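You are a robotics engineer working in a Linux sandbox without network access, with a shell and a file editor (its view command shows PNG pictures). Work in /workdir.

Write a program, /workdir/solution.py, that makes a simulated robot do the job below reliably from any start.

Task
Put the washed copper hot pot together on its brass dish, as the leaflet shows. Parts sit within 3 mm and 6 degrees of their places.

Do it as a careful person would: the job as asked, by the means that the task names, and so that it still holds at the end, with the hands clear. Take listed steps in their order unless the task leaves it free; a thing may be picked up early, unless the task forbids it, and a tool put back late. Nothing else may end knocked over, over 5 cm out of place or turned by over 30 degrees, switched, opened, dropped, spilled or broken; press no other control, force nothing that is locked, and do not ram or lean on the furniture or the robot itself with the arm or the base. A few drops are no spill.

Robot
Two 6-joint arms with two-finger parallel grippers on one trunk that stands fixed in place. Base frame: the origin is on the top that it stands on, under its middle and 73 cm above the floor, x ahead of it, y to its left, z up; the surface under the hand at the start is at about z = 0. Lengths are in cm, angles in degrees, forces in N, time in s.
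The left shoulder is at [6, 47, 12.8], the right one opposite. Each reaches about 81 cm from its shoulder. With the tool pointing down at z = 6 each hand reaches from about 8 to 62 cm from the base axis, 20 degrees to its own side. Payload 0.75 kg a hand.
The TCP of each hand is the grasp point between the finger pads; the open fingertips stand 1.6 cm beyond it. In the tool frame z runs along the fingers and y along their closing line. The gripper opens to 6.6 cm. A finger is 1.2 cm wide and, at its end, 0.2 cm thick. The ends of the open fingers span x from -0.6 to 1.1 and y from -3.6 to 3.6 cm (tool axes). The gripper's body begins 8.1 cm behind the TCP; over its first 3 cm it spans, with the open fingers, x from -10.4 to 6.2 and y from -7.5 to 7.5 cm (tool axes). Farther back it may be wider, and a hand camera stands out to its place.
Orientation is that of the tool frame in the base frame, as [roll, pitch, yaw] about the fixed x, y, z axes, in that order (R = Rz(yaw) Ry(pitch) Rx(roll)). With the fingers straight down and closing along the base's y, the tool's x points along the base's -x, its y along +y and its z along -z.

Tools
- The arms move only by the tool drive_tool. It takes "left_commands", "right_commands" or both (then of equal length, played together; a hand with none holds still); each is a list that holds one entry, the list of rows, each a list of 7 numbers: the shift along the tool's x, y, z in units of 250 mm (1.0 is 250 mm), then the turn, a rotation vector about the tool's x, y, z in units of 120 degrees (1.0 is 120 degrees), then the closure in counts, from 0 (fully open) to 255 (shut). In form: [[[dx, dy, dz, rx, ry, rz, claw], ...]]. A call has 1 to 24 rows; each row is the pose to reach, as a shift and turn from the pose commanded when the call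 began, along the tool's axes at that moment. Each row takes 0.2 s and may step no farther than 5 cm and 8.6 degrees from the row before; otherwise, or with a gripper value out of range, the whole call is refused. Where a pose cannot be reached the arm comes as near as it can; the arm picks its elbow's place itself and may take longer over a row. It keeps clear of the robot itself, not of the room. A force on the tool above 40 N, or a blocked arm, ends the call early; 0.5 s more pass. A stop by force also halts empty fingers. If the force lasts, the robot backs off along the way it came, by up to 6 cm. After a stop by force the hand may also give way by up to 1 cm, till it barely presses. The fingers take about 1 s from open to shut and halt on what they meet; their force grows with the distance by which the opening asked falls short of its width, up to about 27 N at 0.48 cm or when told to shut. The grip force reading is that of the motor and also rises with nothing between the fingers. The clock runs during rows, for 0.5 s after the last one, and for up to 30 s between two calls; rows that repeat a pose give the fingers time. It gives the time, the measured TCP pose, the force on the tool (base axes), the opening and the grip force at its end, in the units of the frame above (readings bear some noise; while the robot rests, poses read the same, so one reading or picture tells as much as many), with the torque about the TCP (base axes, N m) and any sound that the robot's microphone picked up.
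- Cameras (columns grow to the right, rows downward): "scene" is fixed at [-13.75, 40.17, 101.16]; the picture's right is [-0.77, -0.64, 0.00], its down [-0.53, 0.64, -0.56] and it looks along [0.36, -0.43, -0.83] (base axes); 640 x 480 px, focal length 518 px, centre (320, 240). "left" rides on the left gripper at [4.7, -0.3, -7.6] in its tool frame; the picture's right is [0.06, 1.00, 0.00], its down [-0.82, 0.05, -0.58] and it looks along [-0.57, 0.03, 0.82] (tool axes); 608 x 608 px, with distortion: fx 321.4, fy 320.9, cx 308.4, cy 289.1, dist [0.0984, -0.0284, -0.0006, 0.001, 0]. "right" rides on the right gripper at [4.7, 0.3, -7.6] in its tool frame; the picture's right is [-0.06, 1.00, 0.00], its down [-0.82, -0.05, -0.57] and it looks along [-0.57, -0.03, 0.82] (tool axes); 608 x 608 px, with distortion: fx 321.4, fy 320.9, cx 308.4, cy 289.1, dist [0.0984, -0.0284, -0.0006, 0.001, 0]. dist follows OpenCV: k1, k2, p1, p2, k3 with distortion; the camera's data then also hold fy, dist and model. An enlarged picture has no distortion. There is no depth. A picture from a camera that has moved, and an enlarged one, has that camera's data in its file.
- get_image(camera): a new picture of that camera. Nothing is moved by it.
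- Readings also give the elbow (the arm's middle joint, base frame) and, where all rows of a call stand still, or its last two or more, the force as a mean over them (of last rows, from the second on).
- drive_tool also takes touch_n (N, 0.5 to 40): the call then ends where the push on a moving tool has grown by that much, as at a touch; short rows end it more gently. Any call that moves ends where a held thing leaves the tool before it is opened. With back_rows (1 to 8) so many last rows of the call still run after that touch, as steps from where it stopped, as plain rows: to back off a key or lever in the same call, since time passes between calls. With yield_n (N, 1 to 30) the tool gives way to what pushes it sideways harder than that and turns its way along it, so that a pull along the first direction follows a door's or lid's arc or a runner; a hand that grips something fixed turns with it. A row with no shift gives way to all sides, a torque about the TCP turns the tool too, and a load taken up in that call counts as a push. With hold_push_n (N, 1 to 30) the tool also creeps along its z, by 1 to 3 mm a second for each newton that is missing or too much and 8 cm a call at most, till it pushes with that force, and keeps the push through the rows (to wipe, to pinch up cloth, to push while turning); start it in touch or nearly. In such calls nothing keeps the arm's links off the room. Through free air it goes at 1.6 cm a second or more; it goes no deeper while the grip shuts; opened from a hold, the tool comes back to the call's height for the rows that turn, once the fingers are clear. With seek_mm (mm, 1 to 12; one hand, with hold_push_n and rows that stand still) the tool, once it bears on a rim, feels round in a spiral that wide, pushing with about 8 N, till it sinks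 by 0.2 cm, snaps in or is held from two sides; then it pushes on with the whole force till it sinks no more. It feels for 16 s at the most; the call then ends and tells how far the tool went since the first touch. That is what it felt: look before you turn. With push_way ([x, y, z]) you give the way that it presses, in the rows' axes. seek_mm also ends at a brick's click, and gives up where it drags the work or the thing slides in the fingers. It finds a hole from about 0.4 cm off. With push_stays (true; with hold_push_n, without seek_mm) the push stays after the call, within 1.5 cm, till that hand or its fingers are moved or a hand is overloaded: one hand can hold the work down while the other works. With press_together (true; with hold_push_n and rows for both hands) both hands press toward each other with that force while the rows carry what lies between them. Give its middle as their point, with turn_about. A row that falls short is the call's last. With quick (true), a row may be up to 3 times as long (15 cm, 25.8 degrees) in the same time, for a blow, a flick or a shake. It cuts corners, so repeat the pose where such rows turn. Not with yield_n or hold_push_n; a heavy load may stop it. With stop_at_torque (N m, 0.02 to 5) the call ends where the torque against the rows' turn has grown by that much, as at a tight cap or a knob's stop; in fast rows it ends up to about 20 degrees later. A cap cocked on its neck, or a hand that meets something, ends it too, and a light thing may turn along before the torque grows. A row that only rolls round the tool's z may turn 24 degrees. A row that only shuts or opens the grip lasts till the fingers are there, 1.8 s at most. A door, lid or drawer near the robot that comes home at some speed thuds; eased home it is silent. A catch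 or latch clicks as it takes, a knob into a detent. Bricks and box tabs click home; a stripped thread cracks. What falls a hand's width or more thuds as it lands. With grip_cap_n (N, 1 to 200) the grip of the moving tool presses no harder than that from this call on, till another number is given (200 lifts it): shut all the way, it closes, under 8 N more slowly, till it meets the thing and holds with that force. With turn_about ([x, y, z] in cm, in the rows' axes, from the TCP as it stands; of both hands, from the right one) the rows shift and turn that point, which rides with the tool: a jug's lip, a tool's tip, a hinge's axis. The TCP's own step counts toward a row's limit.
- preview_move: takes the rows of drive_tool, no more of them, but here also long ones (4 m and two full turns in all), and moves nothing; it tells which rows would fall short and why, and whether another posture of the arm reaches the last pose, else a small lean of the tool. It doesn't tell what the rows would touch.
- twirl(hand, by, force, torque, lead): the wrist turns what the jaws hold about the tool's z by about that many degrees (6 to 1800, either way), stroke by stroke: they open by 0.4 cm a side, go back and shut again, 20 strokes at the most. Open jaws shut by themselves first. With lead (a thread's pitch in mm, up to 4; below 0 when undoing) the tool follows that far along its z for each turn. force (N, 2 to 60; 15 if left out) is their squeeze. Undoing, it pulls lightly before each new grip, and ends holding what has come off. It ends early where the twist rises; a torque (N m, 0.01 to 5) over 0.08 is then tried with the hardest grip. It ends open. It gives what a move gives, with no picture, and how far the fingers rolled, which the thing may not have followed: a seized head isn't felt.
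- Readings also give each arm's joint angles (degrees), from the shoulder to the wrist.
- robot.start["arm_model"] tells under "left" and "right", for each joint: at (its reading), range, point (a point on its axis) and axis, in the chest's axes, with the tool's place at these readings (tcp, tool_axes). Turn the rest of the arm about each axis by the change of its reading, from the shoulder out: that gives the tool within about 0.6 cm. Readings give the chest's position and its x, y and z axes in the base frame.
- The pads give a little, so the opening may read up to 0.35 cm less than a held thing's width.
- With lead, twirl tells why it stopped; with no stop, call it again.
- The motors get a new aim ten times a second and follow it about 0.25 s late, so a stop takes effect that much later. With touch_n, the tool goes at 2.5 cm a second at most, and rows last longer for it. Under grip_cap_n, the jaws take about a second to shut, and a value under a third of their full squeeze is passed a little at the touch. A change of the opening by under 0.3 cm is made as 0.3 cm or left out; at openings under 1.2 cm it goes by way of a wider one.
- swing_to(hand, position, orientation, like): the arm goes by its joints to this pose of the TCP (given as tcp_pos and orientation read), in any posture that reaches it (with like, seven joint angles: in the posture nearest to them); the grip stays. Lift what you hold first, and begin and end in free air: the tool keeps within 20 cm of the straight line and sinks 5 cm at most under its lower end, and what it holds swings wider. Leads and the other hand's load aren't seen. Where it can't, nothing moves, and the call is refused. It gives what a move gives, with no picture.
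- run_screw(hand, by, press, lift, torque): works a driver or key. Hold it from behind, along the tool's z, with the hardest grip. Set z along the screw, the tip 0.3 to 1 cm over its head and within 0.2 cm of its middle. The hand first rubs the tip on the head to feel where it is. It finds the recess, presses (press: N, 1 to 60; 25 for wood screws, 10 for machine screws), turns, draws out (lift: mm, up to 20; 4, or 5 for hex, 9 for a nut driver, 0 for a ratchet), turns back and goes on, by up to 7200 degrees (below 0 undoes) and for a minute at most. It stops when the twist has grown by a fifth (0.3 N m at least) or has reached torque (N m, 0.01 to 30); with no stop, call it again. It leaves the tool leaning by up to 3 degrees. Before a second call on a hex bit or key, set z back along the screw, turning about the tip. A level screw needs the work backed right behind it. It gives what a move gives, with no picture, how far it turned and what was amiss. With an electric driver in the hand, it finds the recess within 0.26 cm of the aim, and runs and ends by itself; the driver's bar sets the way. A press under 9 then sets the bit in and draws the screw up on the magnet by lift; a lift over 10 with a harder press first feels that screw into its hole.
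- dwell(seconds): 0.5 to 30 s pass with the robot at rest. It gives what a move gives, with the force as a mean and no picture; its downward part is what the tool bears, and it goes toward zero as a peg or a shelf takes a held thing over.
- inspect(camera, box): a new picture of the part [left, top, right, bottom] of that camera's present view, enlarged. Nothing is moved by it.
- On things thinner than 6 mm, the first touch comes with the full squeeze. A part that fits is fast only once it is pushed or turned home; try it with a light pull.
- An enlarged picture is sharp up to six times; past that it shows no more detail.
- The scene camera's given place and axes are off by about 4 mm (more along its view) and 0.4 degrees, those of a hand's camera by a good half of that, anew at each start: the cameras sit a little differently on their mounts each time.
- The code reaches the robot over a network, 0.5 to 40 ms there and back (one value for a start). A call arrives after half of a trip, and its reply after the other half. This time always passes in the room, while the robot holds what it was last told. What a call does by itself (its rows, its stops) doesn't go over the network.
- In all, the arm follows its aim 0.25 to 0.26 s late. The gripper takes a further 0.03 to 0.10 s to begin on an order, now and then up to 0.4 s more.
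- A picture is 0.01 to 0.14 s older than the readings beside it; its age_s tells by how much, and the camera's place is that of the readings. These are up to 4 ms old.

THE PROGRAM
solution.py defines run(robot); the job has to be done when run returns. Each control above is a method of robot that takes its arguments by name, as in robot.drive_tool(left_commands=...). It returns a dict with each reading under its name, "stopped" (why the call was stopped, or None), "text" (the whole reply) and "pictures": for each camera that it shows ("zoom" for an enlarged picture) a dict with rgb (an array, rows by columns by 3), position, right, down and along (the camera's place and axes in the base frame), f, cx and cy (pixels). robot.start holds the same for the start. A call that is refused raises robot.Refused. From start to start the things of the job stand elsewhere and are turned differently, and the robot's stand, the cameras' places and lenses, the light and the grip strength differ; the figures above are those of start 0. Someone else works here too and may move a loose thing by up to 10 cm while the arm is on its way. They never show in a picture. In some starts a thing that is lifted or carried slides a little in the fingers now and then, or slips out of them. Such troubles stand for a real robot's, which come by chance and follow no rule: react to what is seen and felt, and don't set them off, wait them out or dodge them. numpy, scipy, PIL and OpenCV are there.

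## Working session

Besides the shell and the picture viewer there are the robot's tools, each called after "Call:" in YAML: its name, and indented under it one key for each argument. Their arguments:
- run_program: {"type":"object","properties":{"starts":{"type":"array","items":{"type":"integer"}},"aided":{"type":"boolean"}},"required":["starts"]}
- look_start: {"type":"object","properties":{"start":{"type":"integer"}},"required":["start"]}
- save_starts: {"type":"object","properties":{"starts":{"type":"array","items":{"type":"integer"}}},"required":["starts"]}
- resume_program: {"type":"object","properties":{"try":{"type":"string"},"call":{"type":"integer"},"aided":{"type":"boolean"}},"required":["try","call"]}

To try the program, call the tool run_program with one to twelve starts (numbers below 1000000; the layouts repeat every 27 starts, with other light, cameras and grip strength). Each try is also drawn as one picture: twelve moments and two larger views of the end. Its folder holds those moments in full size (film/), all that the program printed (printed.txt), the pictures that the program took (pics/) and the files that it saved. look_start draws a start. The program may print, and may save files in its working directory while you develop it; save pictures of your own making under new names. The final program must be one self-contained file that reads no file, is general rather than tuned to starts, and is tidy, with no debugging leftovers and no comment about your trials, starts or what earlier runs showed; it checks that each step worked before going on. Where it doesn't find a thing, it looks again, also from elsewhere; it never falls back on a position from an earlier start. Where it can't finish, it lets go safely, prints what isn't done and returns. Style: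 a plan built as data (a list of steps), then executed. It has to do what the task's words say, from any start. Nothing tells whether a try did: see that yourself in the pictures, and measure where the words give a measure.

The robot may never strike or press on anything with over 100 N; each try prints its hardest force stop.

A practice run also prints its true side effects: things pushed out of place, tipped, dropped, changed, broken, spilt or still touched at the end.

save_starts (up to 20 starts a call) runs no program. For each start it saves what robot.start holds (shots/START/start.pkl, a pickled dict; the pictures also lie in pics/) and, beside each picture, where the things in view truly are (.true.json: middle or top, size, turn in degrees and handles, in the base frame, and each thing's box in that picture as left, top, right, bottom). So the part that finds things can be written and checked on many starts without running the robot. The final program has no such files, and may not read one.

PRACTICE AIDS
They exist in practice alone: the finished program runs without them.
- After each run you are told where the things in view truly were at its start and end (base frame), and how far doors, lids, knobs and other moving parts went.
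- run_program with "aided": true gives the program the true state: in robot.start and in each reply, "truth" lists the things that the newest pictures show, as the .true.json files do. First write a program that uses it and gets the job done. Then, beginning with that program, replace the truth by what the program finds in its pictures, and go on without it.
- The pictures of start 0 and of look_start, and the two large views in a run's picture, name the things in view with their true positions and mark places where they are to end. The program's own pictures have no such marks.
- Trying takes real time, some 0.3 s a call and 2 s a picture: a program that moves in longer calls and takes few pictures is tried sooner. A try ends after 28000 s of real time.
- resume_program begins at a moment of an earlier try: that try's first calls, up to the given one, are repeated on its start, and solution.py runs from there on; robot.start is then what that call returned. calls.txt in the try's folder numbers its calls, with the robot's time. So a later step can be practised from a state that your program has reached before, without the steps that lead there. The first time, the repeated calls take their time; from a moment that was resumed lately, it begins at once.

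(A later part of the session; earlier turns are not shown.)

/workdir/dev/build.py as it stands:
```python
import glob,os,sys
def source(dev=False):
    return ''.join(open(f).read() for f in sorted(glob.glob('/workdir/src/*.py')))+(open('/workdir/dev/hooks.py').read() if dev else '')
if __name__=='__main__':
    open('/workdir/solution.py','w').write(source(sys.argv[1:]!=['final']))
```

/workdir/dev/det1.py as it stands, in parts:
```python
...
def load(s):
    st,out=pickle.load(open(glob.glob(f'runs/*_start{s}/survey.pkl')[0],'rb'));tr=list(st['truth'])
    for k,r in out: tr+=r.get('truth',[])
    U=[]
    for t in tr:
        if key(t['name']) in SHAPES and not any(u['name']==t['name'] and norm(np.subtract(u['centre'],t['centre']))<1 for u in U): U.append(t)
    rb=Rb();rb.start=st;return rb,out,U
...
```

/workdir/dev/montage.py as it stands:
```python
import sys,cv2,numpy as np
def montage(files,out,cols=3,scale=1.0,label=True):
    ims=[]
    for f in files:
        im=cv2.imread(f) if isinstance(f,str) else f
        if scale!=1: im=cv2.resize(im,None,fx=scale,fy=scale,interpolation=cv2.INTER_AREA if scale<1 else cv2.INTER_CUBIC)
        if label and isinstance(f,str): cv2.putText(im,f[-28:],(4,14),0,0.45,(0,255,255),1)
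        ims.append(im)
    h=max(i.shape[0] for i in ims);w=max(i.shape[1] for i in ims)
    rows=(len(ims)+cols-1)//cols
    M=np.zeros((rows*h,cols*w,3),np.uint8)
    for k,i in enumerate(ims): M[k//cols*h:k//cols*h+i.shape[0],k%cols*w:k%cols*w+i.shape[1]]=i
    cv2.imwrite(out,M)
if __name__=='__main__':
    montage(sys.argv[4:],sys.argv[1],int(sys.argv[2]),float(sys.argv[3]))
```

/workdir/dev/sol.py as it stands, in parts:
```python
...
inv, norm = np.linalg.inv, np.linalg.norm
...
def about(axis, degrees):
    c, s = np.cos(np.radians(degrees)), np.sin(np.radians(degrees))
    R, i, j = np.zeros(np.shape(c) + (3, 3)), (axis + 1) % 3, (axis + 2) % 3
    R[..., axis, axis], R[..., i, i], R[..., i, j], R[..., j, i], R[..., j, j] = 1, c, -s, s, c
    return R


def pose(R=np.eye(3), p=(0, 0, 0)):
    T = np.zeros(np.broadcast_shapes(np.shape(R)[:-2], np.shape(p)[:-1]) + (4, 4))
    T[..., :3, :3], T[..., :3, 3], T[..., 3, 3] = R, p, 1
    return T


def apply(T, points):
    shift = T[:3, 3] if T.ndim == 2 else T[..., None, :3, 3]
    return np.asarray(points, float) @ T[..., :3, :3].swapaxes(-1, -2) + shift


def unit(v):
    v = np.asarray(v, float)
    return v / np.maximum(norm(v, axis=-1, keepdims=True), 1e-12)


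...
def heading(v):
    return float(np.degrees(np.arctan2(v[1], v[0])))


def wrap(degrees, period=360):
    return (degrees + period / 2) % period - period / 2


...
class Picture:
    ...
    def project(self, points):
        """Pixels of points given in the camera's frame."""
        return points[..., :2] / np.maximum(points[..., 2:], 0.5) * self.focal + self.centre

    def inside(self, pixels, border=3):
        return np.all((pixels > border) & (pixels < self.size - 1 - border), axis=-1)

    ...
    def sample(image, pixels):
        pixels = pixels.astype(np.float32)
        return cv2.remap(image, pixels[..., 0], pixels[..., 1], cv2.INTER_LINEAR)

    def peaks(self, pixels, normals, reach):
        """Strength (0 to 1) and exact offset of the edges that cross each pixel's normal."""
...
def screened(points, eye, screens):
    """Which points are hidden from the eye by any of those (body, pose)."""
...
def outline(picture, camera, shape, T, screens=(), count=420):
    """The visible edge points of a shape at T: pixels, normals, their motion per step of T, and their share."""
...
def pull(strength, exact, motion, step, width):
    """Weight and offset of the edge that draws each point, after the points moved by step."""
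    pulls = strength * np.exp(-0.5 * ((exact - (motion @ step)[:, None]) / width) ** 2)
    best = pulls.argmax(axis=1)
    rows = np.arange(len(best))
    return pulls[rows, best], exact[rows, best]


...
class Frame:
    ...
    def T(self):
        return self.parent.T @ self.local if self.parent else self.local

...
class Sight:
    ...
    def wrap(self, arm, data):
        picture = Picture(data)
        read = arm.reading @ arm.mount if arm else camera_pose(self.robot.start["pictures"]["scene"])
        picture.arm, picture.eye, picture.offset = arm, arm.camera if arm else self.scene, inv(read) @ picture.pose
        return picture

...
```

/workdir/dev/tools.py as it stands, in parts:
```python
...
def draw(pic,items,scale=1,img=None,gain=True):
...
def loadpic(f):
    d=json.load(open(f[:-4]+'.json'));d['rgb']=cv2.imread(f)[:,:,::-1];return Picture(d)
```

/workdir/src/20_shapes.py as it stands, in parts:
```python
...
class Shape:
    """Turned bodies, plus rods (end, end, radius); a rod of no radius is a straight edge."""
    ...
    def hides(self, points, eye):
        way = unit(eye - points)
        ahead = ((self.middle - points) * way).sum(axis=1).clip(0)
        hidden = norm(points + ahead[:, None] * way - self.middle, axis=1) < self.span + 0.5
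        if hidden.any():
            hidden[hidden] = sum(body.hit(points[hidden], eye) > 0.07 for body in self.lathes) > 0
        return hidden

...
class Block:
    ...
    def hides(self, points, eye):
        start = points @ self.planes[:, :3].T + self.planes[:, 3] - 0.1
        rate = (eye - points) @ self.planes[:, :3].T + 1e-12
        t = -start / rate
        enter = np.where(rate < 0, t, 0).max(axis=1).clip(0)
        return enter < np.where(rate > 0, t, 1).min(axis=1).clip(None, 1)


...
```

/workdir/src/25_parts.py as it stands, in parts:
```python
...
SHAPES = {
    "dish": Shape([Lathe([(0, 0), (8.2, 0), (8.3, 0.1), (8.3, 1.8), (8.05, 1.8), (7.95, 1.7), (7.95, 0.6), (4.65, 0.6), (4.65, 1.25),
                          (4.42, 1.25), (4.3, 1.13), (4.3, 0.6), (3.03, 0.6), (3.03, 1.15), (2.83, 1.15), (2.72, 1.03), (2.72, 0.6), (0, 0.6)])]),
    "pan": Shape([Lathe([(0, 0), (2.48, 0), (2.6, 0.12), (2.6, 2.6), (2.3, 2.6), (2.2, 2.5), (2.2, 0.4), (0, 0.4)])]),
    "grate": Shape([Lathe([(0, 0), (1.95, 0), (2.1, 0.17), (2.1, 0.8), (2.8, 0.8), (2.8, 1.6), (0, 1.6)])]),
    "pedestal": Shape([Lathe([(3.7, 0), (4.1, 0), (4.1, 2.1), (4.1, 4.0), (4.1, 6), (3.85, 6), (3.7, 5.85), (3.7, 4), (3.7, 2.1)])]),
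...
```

```bash
cd /workdir && ls runs/018_start200 | head -20; ls runs/018_start200/v | wc -l; grep -n "pot" runs/018_start200/log.txt | cut -c1-170 | head -60
```

```text
calls.txt
film
film.png
fits.pkl
log.txt
pics
printed.txt
solution.py
v
266
13:[6]    match pot 0.6 False [(0.56, [44.0, -26.0, 1.0])]
14:[6]    match pot 0.6 False [(0.54, [44.0, -25.0, 1.0])]
21:[6]    fit s pot BAD 0.18/362/0.7 step [-0.25  0.73 -0.05] [ 0.7  0.5 -1.5] chi 0.4 sd 6.59
22:[6]  ADOPT pot scene [ 43.65 -25.55   5.66] tilt 1
40:[8]    fit l pot OK  0.45/491/1.0 step [-1.35  1.83 -0.59] [ 2.1  1.7 -1.1] chi 1.7 sd 6.64
65:[17]    fit r pot OK  0.60/433/0.8 step [-0.2  -1.38  0.09] [-1.7 -0.7 -2.2] chi 2.8 sd 0.61
73:[20]    fit l pot OK  0.42/472/1.0 step [-0.04 -0.   -0.06] [ 0.1 -0.  -0. ] chi 0.4 sd 0.25
98:[26]    fit l pot OK  0.47/412/0.9 step [-0.08  0.04 -0.  ] [-0.1 -0.1 -0. ] chi 0.6 sd 0.21
152:[65]    fit s pot OK  0.59/362/0.7 step [-0.18  0.22  0.26] [-0.2 -0.2 -0.1] chi 1.4 sd 0.26
155:[65]    fit s pot OK  0.58/397/0.8 step [-0.2  0.3  0.3] [-0.2 -0.2 -0.1] chi 1.5 sd 0.26
161:[65]    fit s pot OK  0.51/192/0.4 step [-0.06  0.04  0.11] [ 0.1 -0.1 -0. ] chi 0.8 sd 0.26
233:[101]    fit s pot OK  0.59/371/0.7 step [-0.19  0.27  0.26] [-0.2 -0.1 -0. ] chi 1.3 sd 0.26
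236:[101]    fit s pot OK  0.58/413/0.8 step [-0.2   0.34  0.3 ] [-0.2 -0.1  0. ] chi 1.4 sd 0.26
242:[101]    fit s pot OK  0.51/206/0.4 step [-0.07  0.06  0.09] [ 0.1 -0.   0. ] chi 0.6 sd 0.26
306:[139]    fit s pot OK  0.60/380/0.8 step [-0.19  0.27  0.26] [-0.2 -0.1 -0. ] chi 1.3 sd 0.26
309:[139]    fit s pot OK  0.58/425/0.8 step [-0.2   0.34  0.3 ] [-0.2 -0.1  0. ] chi 1.4 sd 0.26
315:[139]    fit s pot OK  0.53/217/0.4 step [-0.07  0.05  0.08] [ 0.1 -0.   0. ] chi 0.6 sd 0.26
322:[139] PICK pot right lean -20 [ 42.44 -24.71   0.7 ] tilt 0 q [ 41.  21.  93. -24.  53.  66.] t 285.0
325:[141]    fit r pot OK  0.78/337/0.6 step [0.18 0.04 0.37] [-0.2 -0.7 -0. ] chi 1.7 sd 0.28 0.78 0.77
327:[144]    fit r pot OK  0.80/314/0.6 step [-0.05 -0.05  0.01] [ 0.  -0.  -1.4] chi 0.6 sd 0.20 0.80 0.80
334:[149] PLACE pot right
341:[154]    fit l pot OK  0.56/361/0.8 step [ 0.13  0.14 -0.52] [ 1.8 -0.9 -0.1] chi 2.0 sd 0.30 0.56 0.57
342:[155]    fit r pot OK  0.69/256/0.5 step [ 0.01  0.22 -0.17] [ 0.7 -0.3  0. ] chi 2.1 sd 0.15
348:[159]    fit l pot OK  0.57/452/0.9 step [0.1  0.15 0.26] [ 0.3 -0.1  0.1] chi 1.8 sd 0.17 0.57 0.57
349:[160]    fit r pot OK  0.71/252/0.5 step [0.04 0.05 0.12] [ 0.2 -0.1  0. ] chi 1.6 sd 0.09
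354:[162]    fit l pot OK  0.57/464/1.0 step [0.01 0.03 0.03] [-0.2  0.2 -0.2] chi 0.3 sd 0.14 0.57 0.57
355:[163]    fit r pot OK  0.70/252/0.5 step [-0.01 -0.05 -0.  ] [ 0.1 -0.  -0. ] chi 0.7 sd 0.08
362:[166]    fit l pot OK  0.57/483/1.0 step [0.01 0.01 0.01] [-0.1 -0.1 -0.4] chi 0.1 sd 0.19 0.57 0.57
363:[167]    fit r pot OK  0.77/320/0.6 step [-0.04  0.01  0.07] [ 0.1  0.  -0. ] chi 0.7 sd 0.15
385:[178]    fit l pot OK  0.44/190/0.4 step [-0.11 -0.07  0.14] [ 0.3 -0.1 -4.2] chi 1.5 sd 0.27
390:[181]    fit l pot OK  0.44/107/0.4 step [ 0.   -0.01  0.04] [-0.  -0.1  0. ] chi 0.3 sd 0.22
404:[193]    fit r pot OK  0.65/462/0.9 step [-0.4   0.04  0.15] [ 0.  -0.3  0.2] chi 2.0 sd 0.25
408:[194]    fit l pot OK  0.37/40/0.1 step [ 0.16 -0.07  0.04] [-0.1 -0.2 -0.1] chi 1.0 sd 0.17
413:[200]    fit r pot OK  0.61/359/0.7 step [ 0.02 -0.04 -0.01] [ 0.2 -0.2 -0.1] chi 0.9 sd 0.07
417:[201]    fit l pot OK  0.79/44/0.1 step [0.07 0.14 0.06] [-0.1 -0.1 -0.1] chi 1.6 sd 0.11
422:[205]    fit r pot OK  0.60/367/0.7 step [-0.03 -0.04  0.  ] [ 0.2 -0.2 -0.1] chi 0.9 sd 0.07
426:[206]    fit l pot OK  0.82/39/0.1 step [0.03 0.03 0.02] [-0.2  0.1 -0. ] chi 0.9 sd 0.08
432:[210]    fit r pot OK  0.57/318/0.6 step [-0.03 -0.02 -0.01] [ 0.  -0.1 -0. ] chi 0.7 sd 0.07
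436:[211]    fit l pot OK  0.80/38/0.1 step [0.02 0.04 0.04] [-0.2  0.  -0. ] chi 0.7 sd 0.10
441:[213]    fit r pot OK  0.59/350/0.7 step [-0.04 -0.05 -0.  ] [ 0.2 -0.1  0. ] chi 1.1 sd 0.06
445:[214]    fit l pot OK  0.82/40/0.1 step [ 0.03  0.07 -0.  ] [-0.2  0.1 -0. ] chi 1.0 sd 0.10
449:[219]    fit r pot OK  0.60/350/0.7 step [-0.   -0.04  0.  ] [ 0.1 -0.1 -0.3] chi 0.9 sd 0.06
453:[220]    fit l pot OK  0.83/40/0.1 step [0.05 0.02 0.  ] [-0.1  0.1 -0. ] chi 0.7 sd 0.09
459:[224]    fit r pot OK  0.60/316/0.6 step [ 0.06 -0.08  0.01] [0.5 0.2 0.2] chi 2.3 sd 0.06
463:[225]    fit l pot OK  0.76/42/0.1 step [0.05 0.   0.07] [ 0.2  0.2 -0. ] chi 1.3 sd 0.09
468:[228]    fit r pot OK  0.61/343/0.7 step [-0.02 -0.05 -0.  ] [ 0.1 -0.1  0.2] chi 1.1 sd 0.06
472:[229]    fit l pot OK  0.80/40/0.1 step [-0.    0.06  0.01] [-0.2 -0.   0. ] chi 1.0 sd 0.08
478:[233]    fit r pot OK  0.59/328/0.7 step [ 0.04 -0.03  0.01] [0.3 0.2 0.1] chi 1.4 sd 0.06
482:[234]    fit l pot OK  0.75/44/0.1 step [0.11 0.06 0.08] [ 0.1  0.2 -0.1] chi 1.8 sd 0.09
487:[239]    fit r pot OK  0.58/355/0.7 step [-0.02 -0.04  0.01] [ 0.1 -0.2  0.1] chi 0.9 sd 0.06
491:[240]    fit l pot OK  0.82/41/0.1 step [-0.    0.06 -0.02] [-0.1 -0.1 -0. ] chi 0.8 sd 0.09
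497:[244]    fit r pot OK  0.52/316/0.6 step [0.06 0.06 0.1 ] [ 0.8  1.5 -0.2] chi 5.8 sd 0.06
501:[245]    fit l pot OK  0.50/48/0.1 step [0.13 0.05 0.21] [ 0.2  0.9 -0.1] chi 3.8 sd 0.09
506:[247]    fit r pot OK  0.58/344/0.7 step [-0.09 -0.05 -0.  ] [ 0.1 -0.3 -0. ] chi 1.7 sd 0.06
510:[248]    fit l pot OK  0.77/47/0.1 step [-0.07  0.1  -0.06] [-0.3 -0.3 -0. ] chi 2.3 sd 0.08
516:[252]    fit r pot BAD 0.24/313/0.6 step [0.17 0.11 0.07] [ 0.5  0.7 -0.1] chi 4.6 sd 0.06
520:[253]    fit l pot OK  0.43/43/0.1 step [0.12 0.09 0.18] [-0.1  0.4 -0.1] chi 2.4 sd 0.11
529:[258]    fit l pot BAD 0.25/59/0.3 step [0.04 0.01 0.05] [-0.  -0.2  0.1] chi 0.5 sd 0.21
559:[273]    fit l pot OK  0.51/362/0.8 step [-0.1  -0.02  0.08] [-0.2  0.1 -0.1] chi 0.7 sd 0.20
564:[276]    fit l pot OK  0.43/138/0.6 step [-0.02  0.03  0.02] [-0.1  0.  -0. ] chi 0.3 sd 0.15
```

View /workdir/start0/pics/000_scene.png

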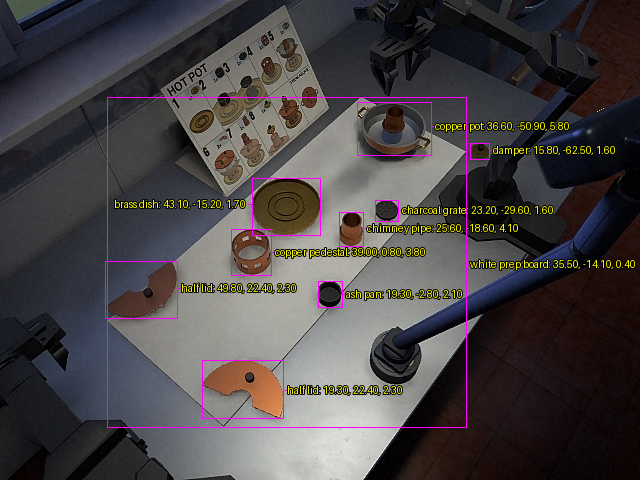

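```bash
cd /workdir && ls runs/018_start200/v | sed -n 1,70p | tr '\n' ' '; ls runs/018_start200/pics | head -20; python3 dev/montage.py /tmp/m.png 3 0.85 runs/018_start200/v/0017* runs/018_start200/v/0141* runs/018_start200/v/0144* runs/018_start200/v/0166* runs/018_start200/v/0193* runs/018_start200/v/0008*
```

```text
0000_start_l.jpg 0000_start_r.jpg 0006_survey_s.jpg 0008_survey_l.jpg 0011_survey_r.jpg 0014_survey_l.jpg 0017_survey_r.jpg 0020_survey_l.jpg 0023_survey_r.jpg 0026_pickpan_l.jpg 0029_pickpan_l.jpg 0037_placepan_r.jpg 0038_placepan_l.jpg 0045_placepan_r.jpg 0046_placepan_l.jpg 0048_placepan_r.jpg 0049_placepan_l.jpg 0052_placepan_r.jpg 0053_placepan_l.jpg 0056_placepan_r.jpg 0057_placepan_l.jpg 0065_survey_s.jpg 0067_pickgrate_r.jpg 0070_pickgrate_r.jpg 0079_placegrate_l.jpg 0080_placegrate_r.jpg 0085_placegrate_l.jpg 0086_placegrate_r.jpg 0088_placegrate_l.jpg 0089_placegrate_r.jpg 0092_placegrate_l.jpg 0093_placegrate_r.jpg 0101_survey_s.jpg 0103_pickpedestal_l.jpg 0105_pickpedestal_l.jpg 0115_placepedestal_r.jpg 0116_placepedestal_l.jpg 0121_placepedestal_r.jpg 0122_placepedestal_l.jpg 0125_placepedestal_r.jpg 0126_placepedestal_l.jpg 0130_placepedestal_r.jpg 0131_placepedestal_l.jpg 0139_survey_s.jpg 0141_pickpot_r.jpg 0144_pickpot_r.jpg 0154_placepot_l.jpg 0155_placepot_r.jpg 0159_placepot_l.jpg 0160_placepot_r.jpg 0162_placepot_l.jpg 0163_placepot_r.jpg 0166_placepot_l.jpg 0167_placepot_r.jpg 0175_survey_s.jpg 0178_picklid1_l.jpg 0181_picklid1_l.jpg 0193_placelid1_r.jpg 0194_placelid1_l.jpg 0200_placelid1_r.jpg 0201_placelid1_l.jpg 0205_placelid1_r.jpg 0206_placelid1_l.jpg 0210_placelid1_r.jpg 0211_placelid1_l.jpg 0213_placelid1_r.jpg 0214_placelid1_l.jpg 0219_placelid1_r.jpg 0220_placelid1_l.jpg 0224_placelid1_r.jpg 000_left.json
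000_left.png
000_right.json
000_right.png
000_scene.json
000_scene.png
004_zoom.json
004_zoom.png
005_zoom.json
005_zoom.png
006_zoom.json
006_zoom.png
007_zoom.json
007_zoom.png
010_left.json
010_left.png
014_right.json
014_right.png
018_left.json
018_left.png
```

View /tmp/m.png

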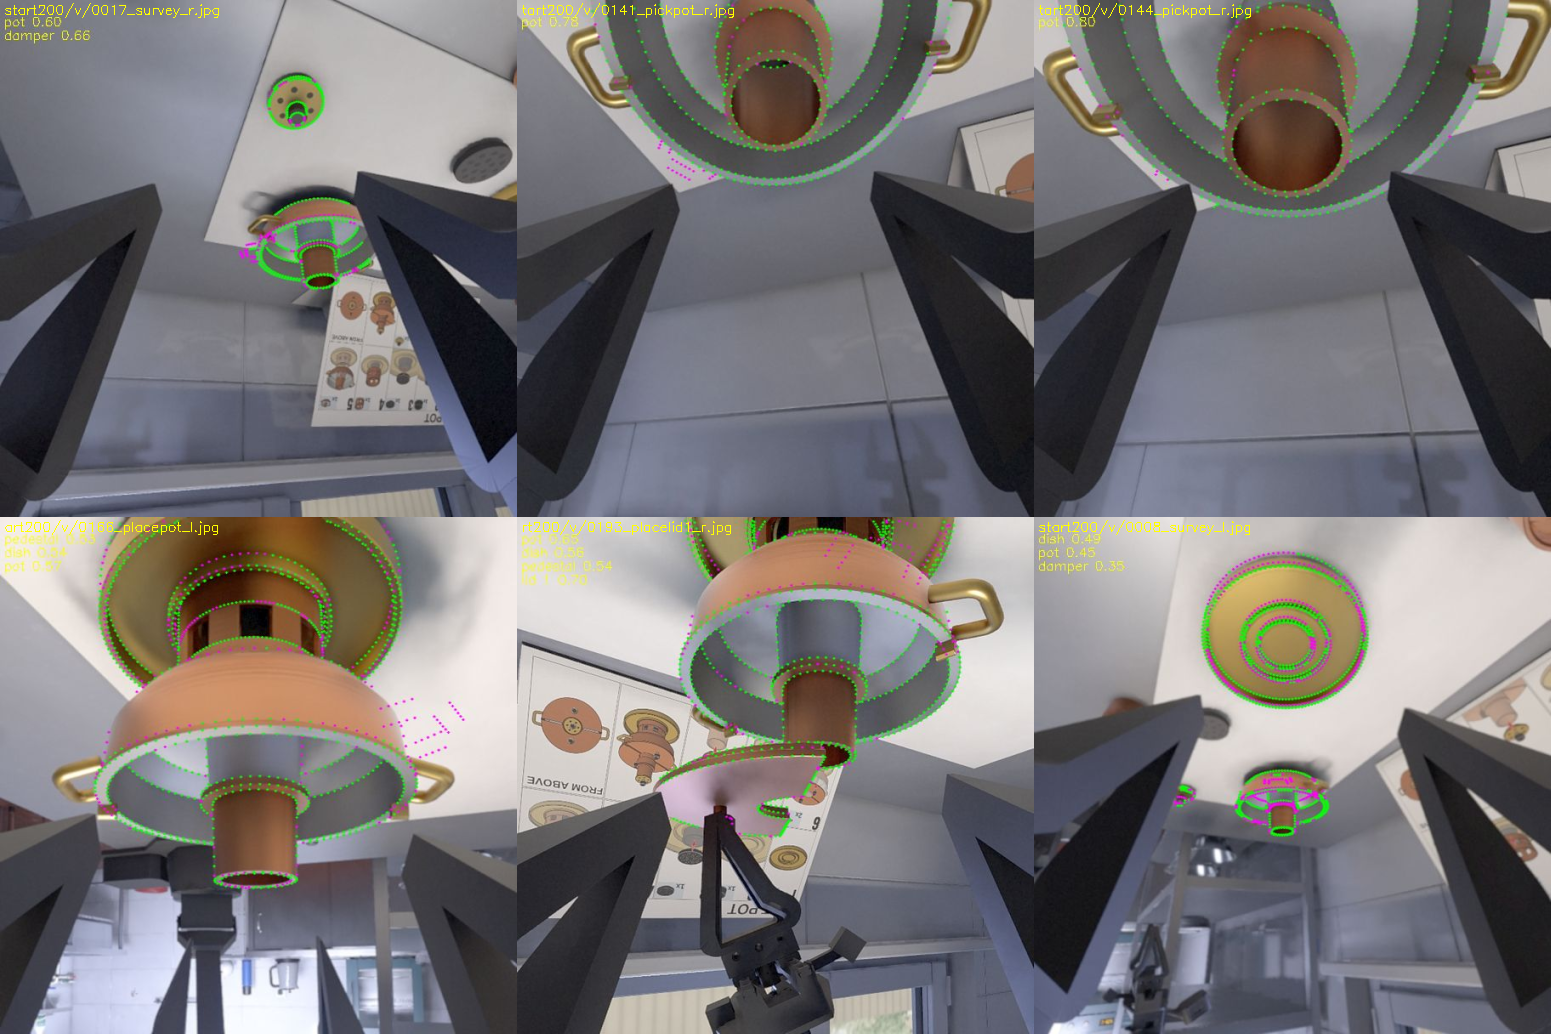

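```bash
cd /workdir && cat dev/cal2.py; sed -n 1,12p runs/018_start200/calls.txt | cut -c1-150; cat runs/018_start202/printed.txt | cut -c1-300 | head -40
```

```text
from calib import *
def kn(p,at,top): return Lathe([(0,top-p['kh']),(p['kr']-p['kc'],top-p['kh']),(p['kr'],top-p['kh']+p['kc']),(p['kr'],top-p['kc']),(p['kr']-p['kc'],top),(0,top)],'black',at,soft=(1,))
def lid(p):
    t=p['t'];c=p['cut'];ri=p['ri'];u=p['u']
    return Shape([Lathe([(ri,u),(3.2,u),(3.2,p['b']),(p['r1'],p['b']),(p['r1'],u),(p['r2'],u),(p['r2'],p['b']),(p['r3'],p['b']),(p['r3'],u),(8.5,u),(8.5,t),(ri,t)],'copper',cut=c,soft=(1,2,4,5,8)),kn(p,(0,p['ky']),p['top'])],
      [((s*ri,c,z),(s*8.5,c,z),0) for s in(-1,1) for z in(u,t)],360)
def damper(p):
    return Shape([Lathe([(0,p['b']),(p['r0'],p['b']),(p['r1'],p['z1']),(p['r1'],p['u']),(2.5,p['u']),(2.5,1.2),(0,1.2)],'brass'),kn(p,(0,0),p['top'])])
def pot(p):
    rods=[]
    for s in(1,-1):
        for y in(1,-1): rods.append(((s*8.4,y*p['y0'],p['z0']),(s*(p['x']-.8),y*p['y1'],p['z1']),p['r']))
        rods.append(((s*p['x'],-.8,p['z2']),(s*p['x'],.8,p['z2']),p['r']))
    return Shape([Lathe([(3.15,p['f']),(p['fr'],p['f']),(p['fr'],.8),(4.4,.8),(6.5,1.25),(p['br'],p['bz']),(p['b2'],5.3),(p['R'],p['Rz']),(p['R'],5.7),(p['Ri'],5.7),(7.34,2.94),(6.29,1.65),(2.71,1.21),(p['c0'],5.3),(2.95,5.3),(2.95,5.7),(2.3,5.7),(2.2,p['top']),(1.9,p['top']),(2.4,.8),(3.15,.8)],'copper',soft=(3,6,13))],rods,180)
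P=dict(lid=dict(t=1.,cut=.33,ri=2.56,u=.62,b=0,r1=3.5,r2=7.25,r3=7.55,ky=4.9,top=3.1,kr=.9,kc=.22,kh=1.5),
 damper=dict(b=0,r0=1.65,r1=1.8,z1=.17,u=.85,top=3.3,kr=.9,kc=.22,kh=1.5),
 pot=dict(y0=1.7,y1=1.7,z0=4.6,z1=4.7,z2=4.7,x=10.3,r=.38,f=0,fr=3.63,br=7.75,bz=2.7,b2=8.15,R=8.37,Rz=5.45,Ri=7.77,c0=2.45,top=9.87))
D=load()
for n in sys.argv[1].split(','):
    p=P[n];mk=globals()[n]
    def score(p,G,w):
        sh=mk(p);s=0
        for d in G:
            px,nn,m=outline(d[1],d[1].pose,sh,d[5][0],count=500);st,ex=d[1].peaks(px,nn,6)
            s+=pull(st,ex,m,np.zeros(6),w)[0].mean()*(2 if d[4]=='held' else 1)
        return s
    for it,step in enumerate((.1,.08,.05,.04,.02,.02)):
        SHAPES[n]=mk(p);refit(D,[n],it==1);G=[d for d in good(D,n) if d[1].focal[0]/(inv(d[1].pose)@d[5][0])[2,3]>13]
        for k in p:
            if k=='t':continue
            c=[p[k]+j*step for j in(0,-2,-1,1,2)];p[k]=max(c,key=lambda v:score({**p,k:v},G,1.5 if it<2 else 1))
    print(n,len(G),np.mean([d[5][1] for d in G]).round(3),{k:round(v,2) for k,v in p.items()})
1 4.3 s drive_tool
2 7.7 s drive_tool
3 7.8 s inspect
4 7.8 s inspect
5 7.8 s inspect
6 7.8 s inspect
7 22.9 s drive_tool
8 22.9 s get_image
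9 28.0 s drive_tool
10 32.8 s drive_tool
11 32.8 s get_image
12 38.4 s drive_tool
Setback: the pot is not where it was.
Setback: the lid 2 left the fingers.
Setback: the right arm stopped: a pose was out of reach.
The hot pot stands assembled on its dish.
calls 383 pics 136 wall 413 cpu 49 clock 749.3
```

```bash
cd /workdir && ls runs/018_start202/pics | grep png | head -14 | tr '\n' ' '; ls runs/018_start202/pics | grep png | wc -l; grep -c "inspect\|get_image" runs/018_start202/calls.txt; ls runs/*/fits.pkl; python3 - <<'E'
import pickle,sys
sys.path.insert(0,'dev')
f=pickle.load(open('runs/018_start202/fits.pkl','rb')); print(len(f)); print({k:(v if k in('call','name','phase','support') else type(v)) for k,v in f[5].items()})
E
```

```text
000_left.png 000_right.png 000_scene.png 005_zoom.png 006_zoom.png 007_zoom.png 008_zoom.png 011_left.png 015_right.png 019_left.png 022_left.png 026_left.png 040_zoom.png 041_left.png 139
136
runs/017_start200/fits.pkl
runs/017_start201/fits.pkl
runs/017_start202/fits.pkl
runs/017_start203/fits.pkl
runs/018_start200/fits.pkl
runs/018_start201/fits.pkl
runs/018_start202/fits.pkl
runs/018_start203/fits.pkl
254
{'call': 12, 'name': 'pedestal', 'phase': 'survey', 'view': <class 'numpy.ndarray'>, 'cam': <class 'numpy.ndarray'>, 'T': <class 'numpy.ndarray'>, 'support': 0.46401551520071377, 'count': <class 'int'>, 'share': <class 'numpy.float64'>, 'screens': <class 'list'>}
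```

```bash
cd /workdir && cat > dev/fitsdb.py <<'E'
from tools import *
import re,functools
@functools.lru_cache(None)
def picfiles(run):
    calls=[int(l.split()[0]) for l in open(run+'/calls.txt') if 'inspect' in l or 'get_image' in l]
    fs=sorted((f for f in glob.glob(run+'/pics/*.png') if not f.split('/')[-1].startswith('000_')),key=lambda f:int(f.split('/')[-1].split('_')[0]))
    return dict(zip(calls,fs))
def screens_of(r):
    out=[]
    for s,S in r['screens']:
        if isinstance(s,str): out.append((SHAPES[s],S))
        else:
            o=object.__new__(Block if 'planes' in s else Balls); o.__dict__=s; out.append((o,S))
    return out
def records(pattern,kind):
    for run in sorted(glob.glob(pattern)):
        try: fits=pickle.load(open(run+'/fits.pkl','rb'))
        except Exception: continue
        for r in fits:
            if r['name'].split()[0]==kind and r['call'] in picfiles(run):
                r['file']=picfiles(run)[r['call']];r['run']=run;yield r
E
cd dev && cat > /tmp/a.py <<'E'
import sys; sys.path.insert(0,'/workdir/dev')
from fitsdb import *
ims=[]
R=[r for r in records('/workdir/runs/018_start20[23]','pot') if r['phase'].startswith(('pickpot','placepot','placelid'))]
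print(len(R))
for r in R[::max(1,len(R)//14)]:
    p=loadpic(r['file'])
    for s in (1,-1):
        c=apply(r['view'],[s*9,0,5]);px=p.project(c);h=int(3.2*p.focal[0]/c[2])
        if p.inside(px,h*.7) and not screened(apply(r['T'],[[s*10,0,5.3]]),r['cam'][:3,3],screens_of(r)+[(SHAPES['pot'],r['T'])])[0]:
            im=draw(p,[(r['cam'],SHAPES['pot'],r['T'])],scale=3)
            im=cv2.getRectSubPix(im,(6*h,6*h),tuple(px*3+1));ims.append(cv2.resize(im,(380,380),interpolation=cv2.INTER_AREA))
montage(ims[:12],'/tmp/m.png',4)
E
OMP_NUM_THREADS=1 timeout 300 python3 /tmp/a.py
```

```text
59
```

View /tmp/m.png

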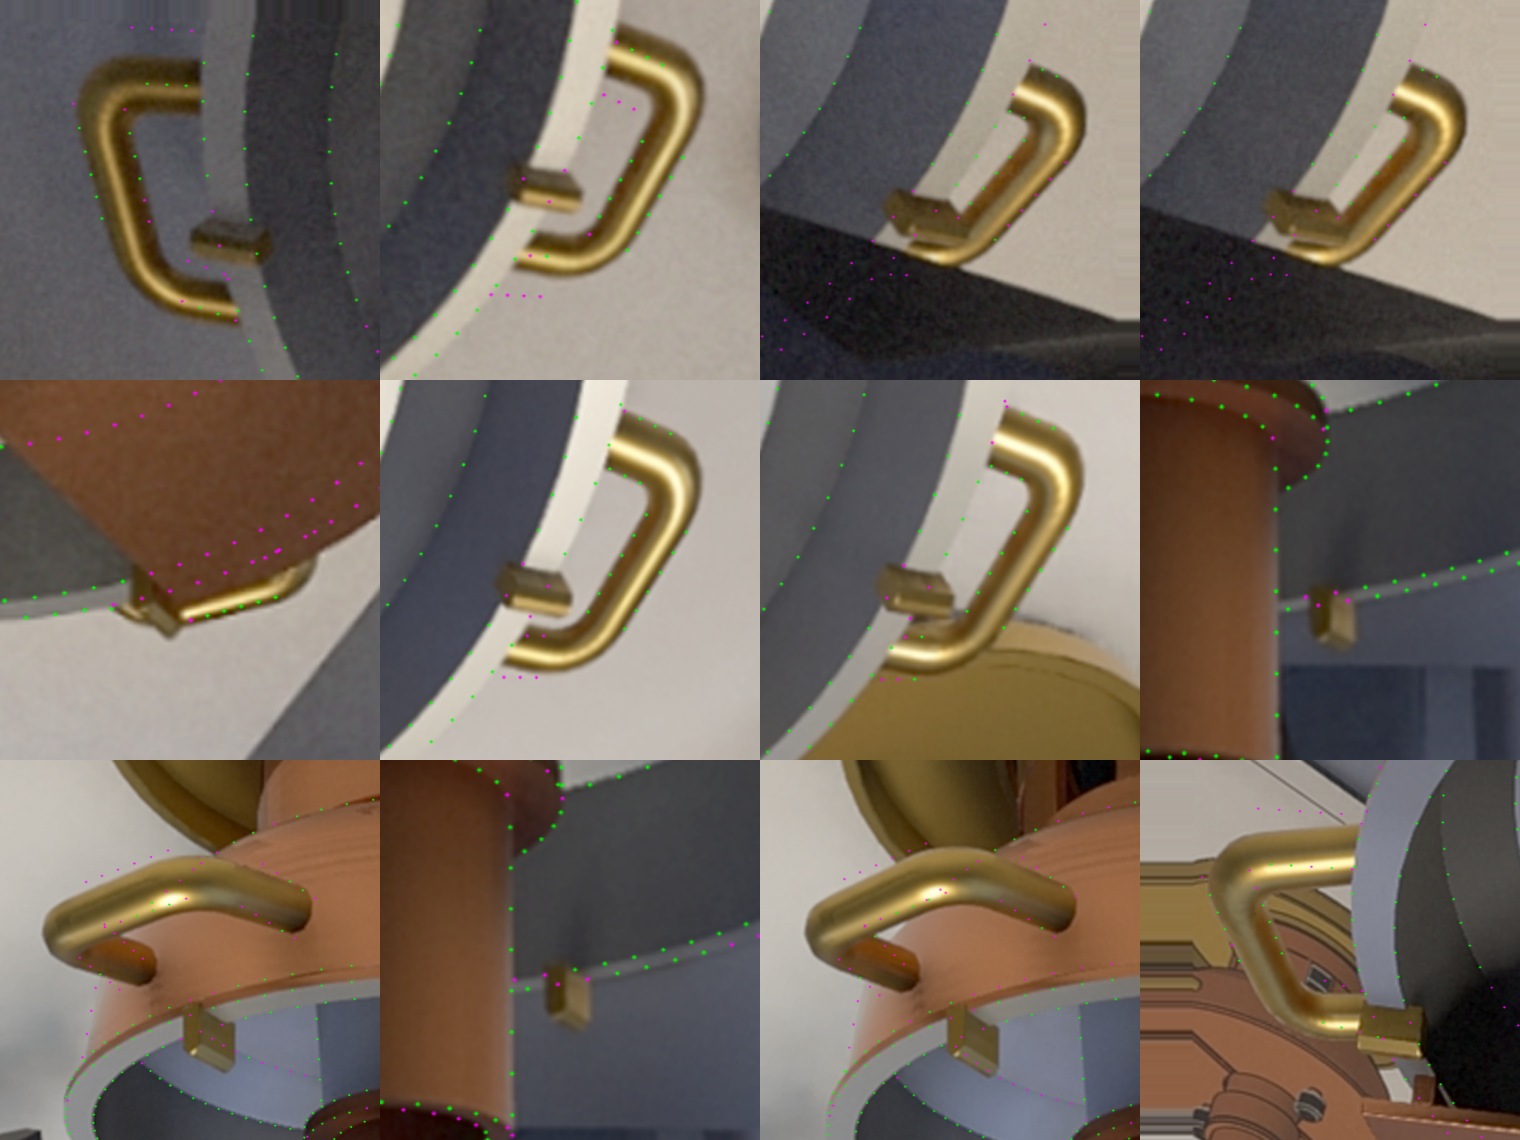

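```bash
cd /workdir/dev && cat > yaw1.py <<'E'
from fitsdb import *
def hues(picture,pixels):
    tint = np.log((picture.sample(picture.smooth, pixels[None])[0] + 3) / picture.white)
    red, yellow = tint[:, 0] - tint[:, 1], tint[:, 1] - tint[:, 2]
    return (yellow > 0.25) & (yellow > 1.5 * red)
def loop(out,z=4.65):
    b=np.array([(8.6,-1.8-out),(9.8+out*.7,-1.65-out*.8),(10.35+out,-1.0-out*.3),(10.35+out,1.0+out*.3),(9.8+out*.7,1.65+out*.8),(8.6,1.8+out)])
    t=np.linspace(0,5,21);p=np.c_[np.interp(t,range(6),b[:,0]),np.interp(t,range(6),b[:,1]),np.full(len(t),z)]
    return np.vstack([p,p*[-1,-1,1]])
Y=np.arange(-90,90,2)
def profile(p,cam,T,screens):
    out=[]
    for pts in loop(0),loop(.9):
        P=apply(T@pose(about(2,Y)),pts).reshape(-1,3)
        px=p.project(apply(inv(cam),P));seen=p.inside(px)
        seen[seen]=~screened(P[seen],cam[:3,3],screens+[(SHAPES['pot'],T)])
        out.append((seen.reshape(len(Y),-1),(hues(p,px)&seen).reshape(len(Y),-1)))
    (s,b),(s2,b2)=out
    return (b&~b2).sum(1)/np.maximum(s.sum(1),14), s.sum(1)
if __name__=='__main__':
    R=list(records('/workdir/runs/01[78]_start*','pot'));print(len(R))
    last=None
    for r in R[::3]:
        p=loadpic(r['file']);t=time.time();s,n=profile(p,r['cam'],r['T'],screens_of(r));k=gaussian_filter1d(s,1,mode='wrap').argmax();far=abs(wrap(Y-Y[k],180))>20
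        if r['run']!=last: print('\n',r['run'][-12:]);last=r['run']
        print(f"{r['phase'][:6]} {Y[k]} {s[k]:.2f}/{s[far].max():.2f} n{n[k]} |",end=' ')
    print(time.time()-t)
E
OMP_NUM_THREADS=1 timeout 500 python3 yaw1.py
```

```text
316

 017_start200
survey -42 0.76/0.05 n21 | 
 017_start203
survey 2 0.89/0.43 n18 | 
 018_start200
survey -38 0.67/0.09 n21 | pickpo -42 1.00/0.06 n36 | placep -48 0.67/0.21 n30 | placep -42 0.86/0.07 n12 | pickli -36 0.76/0.47 n21 | placel -90 0.00/0.00 n0 | placel -36 0.95/0.62 n21 | placel 36 0.21/0.00 n12 | placel -36 1.00/0.62 n21 | placel -90 0.00/0.00 n0 | placel -38 1.00/0.52 n21 | placel -90 0.00/0.00 n0 | placel -38 1.00/0.62 n21 | pickli -38 0.70/0.29 n20 | placel -90 0.00/0.00 n0 | placel -38 1.00/0.57 n21 | placel -90 0.00/0.00 n0 | placel -38 0.90/0.57 n21 | placel -90 0.00/0.00 n0 | placel -40 0.95/0.57 n21 | placel -90 0.00/0.00 n0 | placel -40 1.00/0.48 n21 | placel -90 0.00/0.00 n0 | placel -38 0.95/0.67 n21 | placel -90 0.00/0.00 n0 | placel -38 1.00/0.62 n21 | placel -90 0.00/0.00 n0 | placel -38 1.00/0.60 n21 | placel -90 0.00/0.00 n0 | placel -38 1.00/0.52 n21 | pickli -16 0.57/0.35 n21 | placel -38 1.00/0.62 n21 | placel -90 0.00/0.00 n0 | placel -38 1.00/0.57 n21 | placel -90 0.00/0.00 n0 | placel -38 0.95/0.62 n21 | placel -90 0.00/0.00 n0 | placel -36 1.00/0.62 n21 | placel -90 0.00/0.00 n0 | placel -36 0.95/0.62 n21 | placel -90 0.00/0.00 n0 | downli 54 0.61/0.00 n18 | placel -36 0.96/0.43 n28 | placel -90 0.00/0.00 n0 | placel -36 0.95/0.52 n21 | placel -90 0.00/0.00 n0 | placel -36 1.00/0.57 n21 | placel -38 1.00/0.57 n21 | placel -90 0.00/0.00 n0 | placel -36 1.00/0.57 n21 | placel -90 0.00/0.00 n0 | pickli -50 0.52/0.35 n21 | placel -36 1.00/0.62 n21 | placel -90 0.00/0.00 n0 | placel -36 1.00/0.67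 n21 | placel -90 0.00/0.00 n0 | placel -36 1.00/0.67 n21 | placel -90 0.00/0.00 n0 | placel -38 1.00/0.52 n21 | placel -90 0.00/0.00 n0 | placel -36 0.90/0.67 n21 | placel -90 0.00/0.00 n0 | placel -36 0.95/0.62 n21 | placel -90 0.00/0.00 n0 | placel -38 1.00/0.57 n21 | placel -90 0.00/0.00 n0 | placel -38 1.00/0.62 n21 | placel -90 0.00/0.00 n0 | placel -38 0.95/0.62 n21 | 
 018_start201
survey 70 1.00/0.24 n23 | pickgr 70 0.91/0.18 n33 | pickpo 70 0.57/0.00 n8 | downpo -54 0.07/0.00 n8 | downpo -90 0.00/0.00 n0 | downpo -90 0.00/0.00 n0 | 
 018_start202
pickpe 2 0.71/0.10 n14 | pickpo 0 0.95/0.47 n37 | placep 6 0.67/0.62 n15 | placep 0 1.00/0.09 n16 | placel 0 0.97/0.09 n37 | placel -90 0.00/0.00 n13 | placel 0 1.00/0.12 n36 | placel -2 0.29/0.00 n6 | placel 0 0.67/0.57 n21 | placel 0 0.62/0.62 n21 | placep 0 0.97/0.05 n36 | placep 68 0.21/0.00 n13 | placep 0 1.00/0.06 n36 | 
 018_start203
survey 0 0.82/0.36 n17 | pickpo 0 0.97/0.11 n29 | placep 2 1.00/0.11 n15 | pickpo 0 0.67/0.47 n27 | placep 2 0.90/0.19 n21 | placep 2 0.94/0.22 n18 | pickli 4 0.14/0.05 n3 | placel 68 0.07/0.00 n12 | placel 2 0.97/0.17 n37 | placel 72 0.44/0.21 n18 | pickli 2 0.48/0.04 n21 | placel 0 0.86/0.57 n21 | placel 0 0.95/0.67 n21 | placep 72 0.31/0.19 n35 | placep 2 0.79/0.50 n11 | placep 72 0.23/0.20 n35 | 0.019860267639160156
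```

```bash
cd /workdir/dev && cat > yaw2.py <<'E'
from fitsdb import *
def hues(picture,pixels):
    tint = np.log((picture.sample(picture.smooth, pixels) + 3) / picture.white)
    red, yellow = tint[..., 0] - tint[..., 1], tint[..., 1] - tint[..., 2]
    return (yellow > 0.25) & (yellow > 1.5 * red)
Y=np.arange(-90,90,2)
def profile(p,cam,T,screens):
    sh=SHAPES['pot'];k=np.linspace(.2,1,7)[:,None]
    pts=np.vstack([a+k*(b-a) for a,b,r in sh.rods if r]);tan=np.repeat([unit(b-a) for a,b,r in sh.rods if r],7,0)
    TT=T@pose(about(2,Y));P=apply(TT,pts);across=.7*unit(np.cross(apply(TT,pts+tan)-P,cam[:3,3]-P))
    px=[p.project(apply(inv(cam),P+s*across)) for s in(0,-1,1)]
    seen=p.inside(px[0]);seen[seen]=~screened(P[seen],cam[:3,3],screens+[(sh,T)])
    m,l,r=(hues(p,x) for x in px)
    return (seen&m&~l&~r).sum(1)/np.maximum(seen.sum(1),14), seen.sum(1)
if __name__=='__main__':
    R=list(records('/workdir/runs/01[78]_start*','pot'));print(len(R))
    last=None;seen=set()
    for r in R:
        key_=(r['run'],r['phase'],tuple(np.round(r['view'][:3,3]/4)))
        if key_ in seen: continue
        seen.add(key_)
        p=loadpic(r['file']);t=time.time();s,n=profile(p,r['cam'],r['T'],screens_of(r));s=gaussian_filter1d(s,.8,mode='wrap');k=s.argmax();far=abs(wrap(Y-Y[k],180))>20
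        if r['run']!=last: print('\n',r['run'][-12:]);last=r['run']
        if s[k]>.15: print(f"{Y[k]} {s[k]:.2f}/{s[far].max():.2f}|",end=' ')
    print(time.time()-t)
E
OMP_NUM_THREADS=1 timeout 500 python3 yaw2.py
```

```text
316

 017_start200
-44 0.57/0.11| 
 017_start201
72 0.30/0.00| 
 017_start202
-2 0.79/0.21| 
 017_start203
2 0.50/0.32| 
 018_start200
-42 0.56/0.09| -44 0.65/0.18| -42 0.52/0.08| -42 0.47/0.10| -42 0.69/0.14| -42 0.62/0.11| -26 0.21/0.16| -38 0.21/0.04| -50 0.46/0.27| -42 0.71/0.14| -26 0.78/0.71| -38 0.82/0.19| 30 0.23/0.00| -36 0.72/0.44| -20 0.78/0.64| -36 0.56/0.29| -14 0.83/0.68| -32 0.59/0.28| -10 0.76/0.67| -12 1.00/0.64| -40 0.59/0.45| -50 0.88/0.75| -36 0.92/0.21| 
 018_start201
72 0.24/0.00| 72 0.89/0.27| 72 0.59/0.00| 66 0.84/0.24| 70 0.68/0.16| 64 0.21/0.07| 70 0.50/0.00| 70 0.50/0.00| 70 0.68/0.07| 72 0.55/0.00| 
 018_start202
-2 0.79/0.21| 8 0.35/0.05| 4 0.46/0.14| 2 0.80/0.21| 0 0.73/0.50| 2 0.60/0.14| 0 0.92/0.24| -2 0.64/0.26| -74 0.23/0.14| 0 0.81/0.18| 0 0.81/0.12| 0 0.85/0.19| 0 0.80/0.23| 0 0.81/0.26| 
 018_start203
0 0.49/0.21| 2 0.17/0.09| 0 0.74/0.18| 2 0.58/0.01| 0 0.58/0.04| 4 0.57/0.04| 4 0.44/0.18| 2 0.58/0.09| 0 0.61/0.10| 4 0.56/0.11| 6 0.28/0.10| 4 0.65/0.10| 68 0.23/0.18| 4 0.90/0.28| 6 0.91/0.38| 0 0.62/0.17| -78 0.21/0.04| -88 0.23/0.15| 0 0.46/0.09| 8 0.29/0.00| 0.006445169448852539
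```

```bash
cd /workdir/dev && cat > yaw3.py <<'E'
from yaw2 import *
R=list(records('/workdir/runs/01[78]_start*','pot'));seen=set();G=[]
for r in R:
    key_=(r['run'],tuple(np.round(r['view'][:3,3]/4)))
    if key_ in seen or r['support']<.5: continue
    seen.add(key_);p=loadpic(r['file']);sc=screens_of(r)
    s,n=profile(p,r['cam'],r['T'],sc);s=gaussian_filter1d(s,.8,mode='wrap');k=s.argmax();far=abs(wrap(Y-Y[k],180))>20
    if s[k]>.45 and s[k]>2*s[far].max() and p.focal[0]/r['view'][2,3]>12: G.append([p,r['cam'],r['T']@pose(about(2,Y[k])),sc,r])
print(len(G))
def rods(q):
    out=[]
    for s in(1,-1):
        for y in(1,-1): out.append(((s*8.3,y*q['y0'],q['z0']),(s*9.7,y*q['y1'],q['z1']),q['r']))
        out.append(((s*q['x'],-1.0,q['z2']),(s*q['x'],1.0,q['z2']),q['r']))
    return out
class Only(Shape):
    def edges(s,eye,gap):
        L=s.lathes;found=[]
        for a,b,radius in s.rods:
            line=a+np.outer((np.arange(7)+.5)/7,b-a);across=unit(np.cross(b-a,eye-line))*radius
            for side in(-1,1): found.append((line+side*across,np.tile(unit(b-a),(7,1))))
        P,T=(np.vstack(c) for c in zip(*found));k=~s.hides(P,eye);return P[k],T[k]
def sc1(sh,g,T,w):
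    px,n,m,_=outline(g[0],g[1],sh,T,g[3])
    if len(px)<3: return 0
    st,ex=g[0].peaks(px,n,8);return pull(st,ex,m,np.zeros(6),w)[0].sum()/max(len(px),30)
q=dict(y0=1.85,z0=4.65,y1=1.65,z1=4.65,x=10.35,z2=4.65,r=.35)
for it,step in enumerate((.1,.08,.05,.04,.02,.02)):
    w=2.5 if it<2 else 1.5 if it<4 else 1
    sh=Only(SHAPES['pot'].lathes,rods(q),180)
    for g in G: g[2]=max((g[2]@pose(about(2,y)) for y in np.arange(-8,9)*step*6),key=lambda T:sc1(sh,g,T,w))
    for k in q:
        q[k]=max((q[k]+j*step for j in(0,-2,-1,1,2)),key=lambda v:sum(sc1(Only(SHAPES['pot'].lathes,rods({**q,k:v}),180),g,g[2],w) for g in G))
    print({k:round(v,2) for k,v in q.items()},np.mean([sc1(sh,g,g[2],w) for g in G]))
print([round(heading((inv(g[4]['T'])@g[2])[:3,0]),1) for g in G])
SHAPES['pot']=sh=Shape(SHAPES['pot'].lathes,rods(q),180);ims=[]
for g in G[::2]:
    p=g[0]
    for s in (1,-1):
        c=apply(inv(g[1])@g[2],[s*9,0,5]);px=p.project(c);h=int(3.2*p.focal[0]/c[2])
        if p.inside(px,h*.7) and not screened(apply(g[2],[[s*10,0,5.3]]),g[1][:3,3],g[3]+[(sh,g[2])])[0]:
            im=draw(p,[(g[1],sh,g[2])],scale=3)
            for x,z in product((7.7,8.5),(5.75,6.6)):
                u=p.project(apply(inv(g[1])@g[2],[s*x,0,z]));cv2.circle(im,tuple(np.rint(u*3+1).astype(int)),2,(0,0,255),-1)
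            im=cv2.getRectSubPix(im,(6*h,6*h),tuple(px*3+1));ims.append(cv2.resize(im,(300,300),interpolation=cv2.INTER_AREA))
montage(ims[:15],'/tmp/m.png',5)
pickle.dump([(g[4],g[2]) for g in G],open('/tmp/G.pkl','wb'))
E
OMP_NUM_THREADS=1 timeout 560 python3 yaw3.py
```

```text
22
{'y0': 1.75, 'z0': 4.45, 'y1': 1.65, 'z1': 4.75, 'x': 10.35, 'z2': 4.65, 'r': 0.35} 0.6114411325692245
{'y0': 1.75, 'z0': 4.45, 'y1': 1.65, 'z1': 4.75, 'x': 10.35, 'z2': 4.73, 'r': 0.35} 0.6739875144857912
{'y0': 1.75, 'z0': 4.45, 'y1': 1.6, 'z1': 4.75, 'x': 10.3, 'z2': 4.73, 'r': 0.35} 0.5752973227493287
{'y0': 1.75, 'z0': 4.45, 'y1': 1.6, 'z1': 4.71, 'x': 10.3, 'z2': 4.73, 'r': 0.39} 0.6258422508667492
{'y0': 1.77, 'z0': 4.41, 'y1': 1.6, 'z1': 4.73, 'x': 10.28, 'z2': 4.75, 'r': 0.37} 0.5551020331945554
{'y0': 1.77, 'z0': 4.39, 'y1': 1.6, 'z1': 4.73, 'x': 10.28, 'z2': 4.75, 'r': 0.37} 0.6192490132747425
[-42.7, -41.4, -37.3, -30.8, -36.5, 70.5, 69.9, 73.5, 69.9, 72.8, 2.1, -0.2, -0.0, 0.1, 0.4, 0.3, -3.9, 2.3, 0.3, 1.1, 2.9, 2.0]
```

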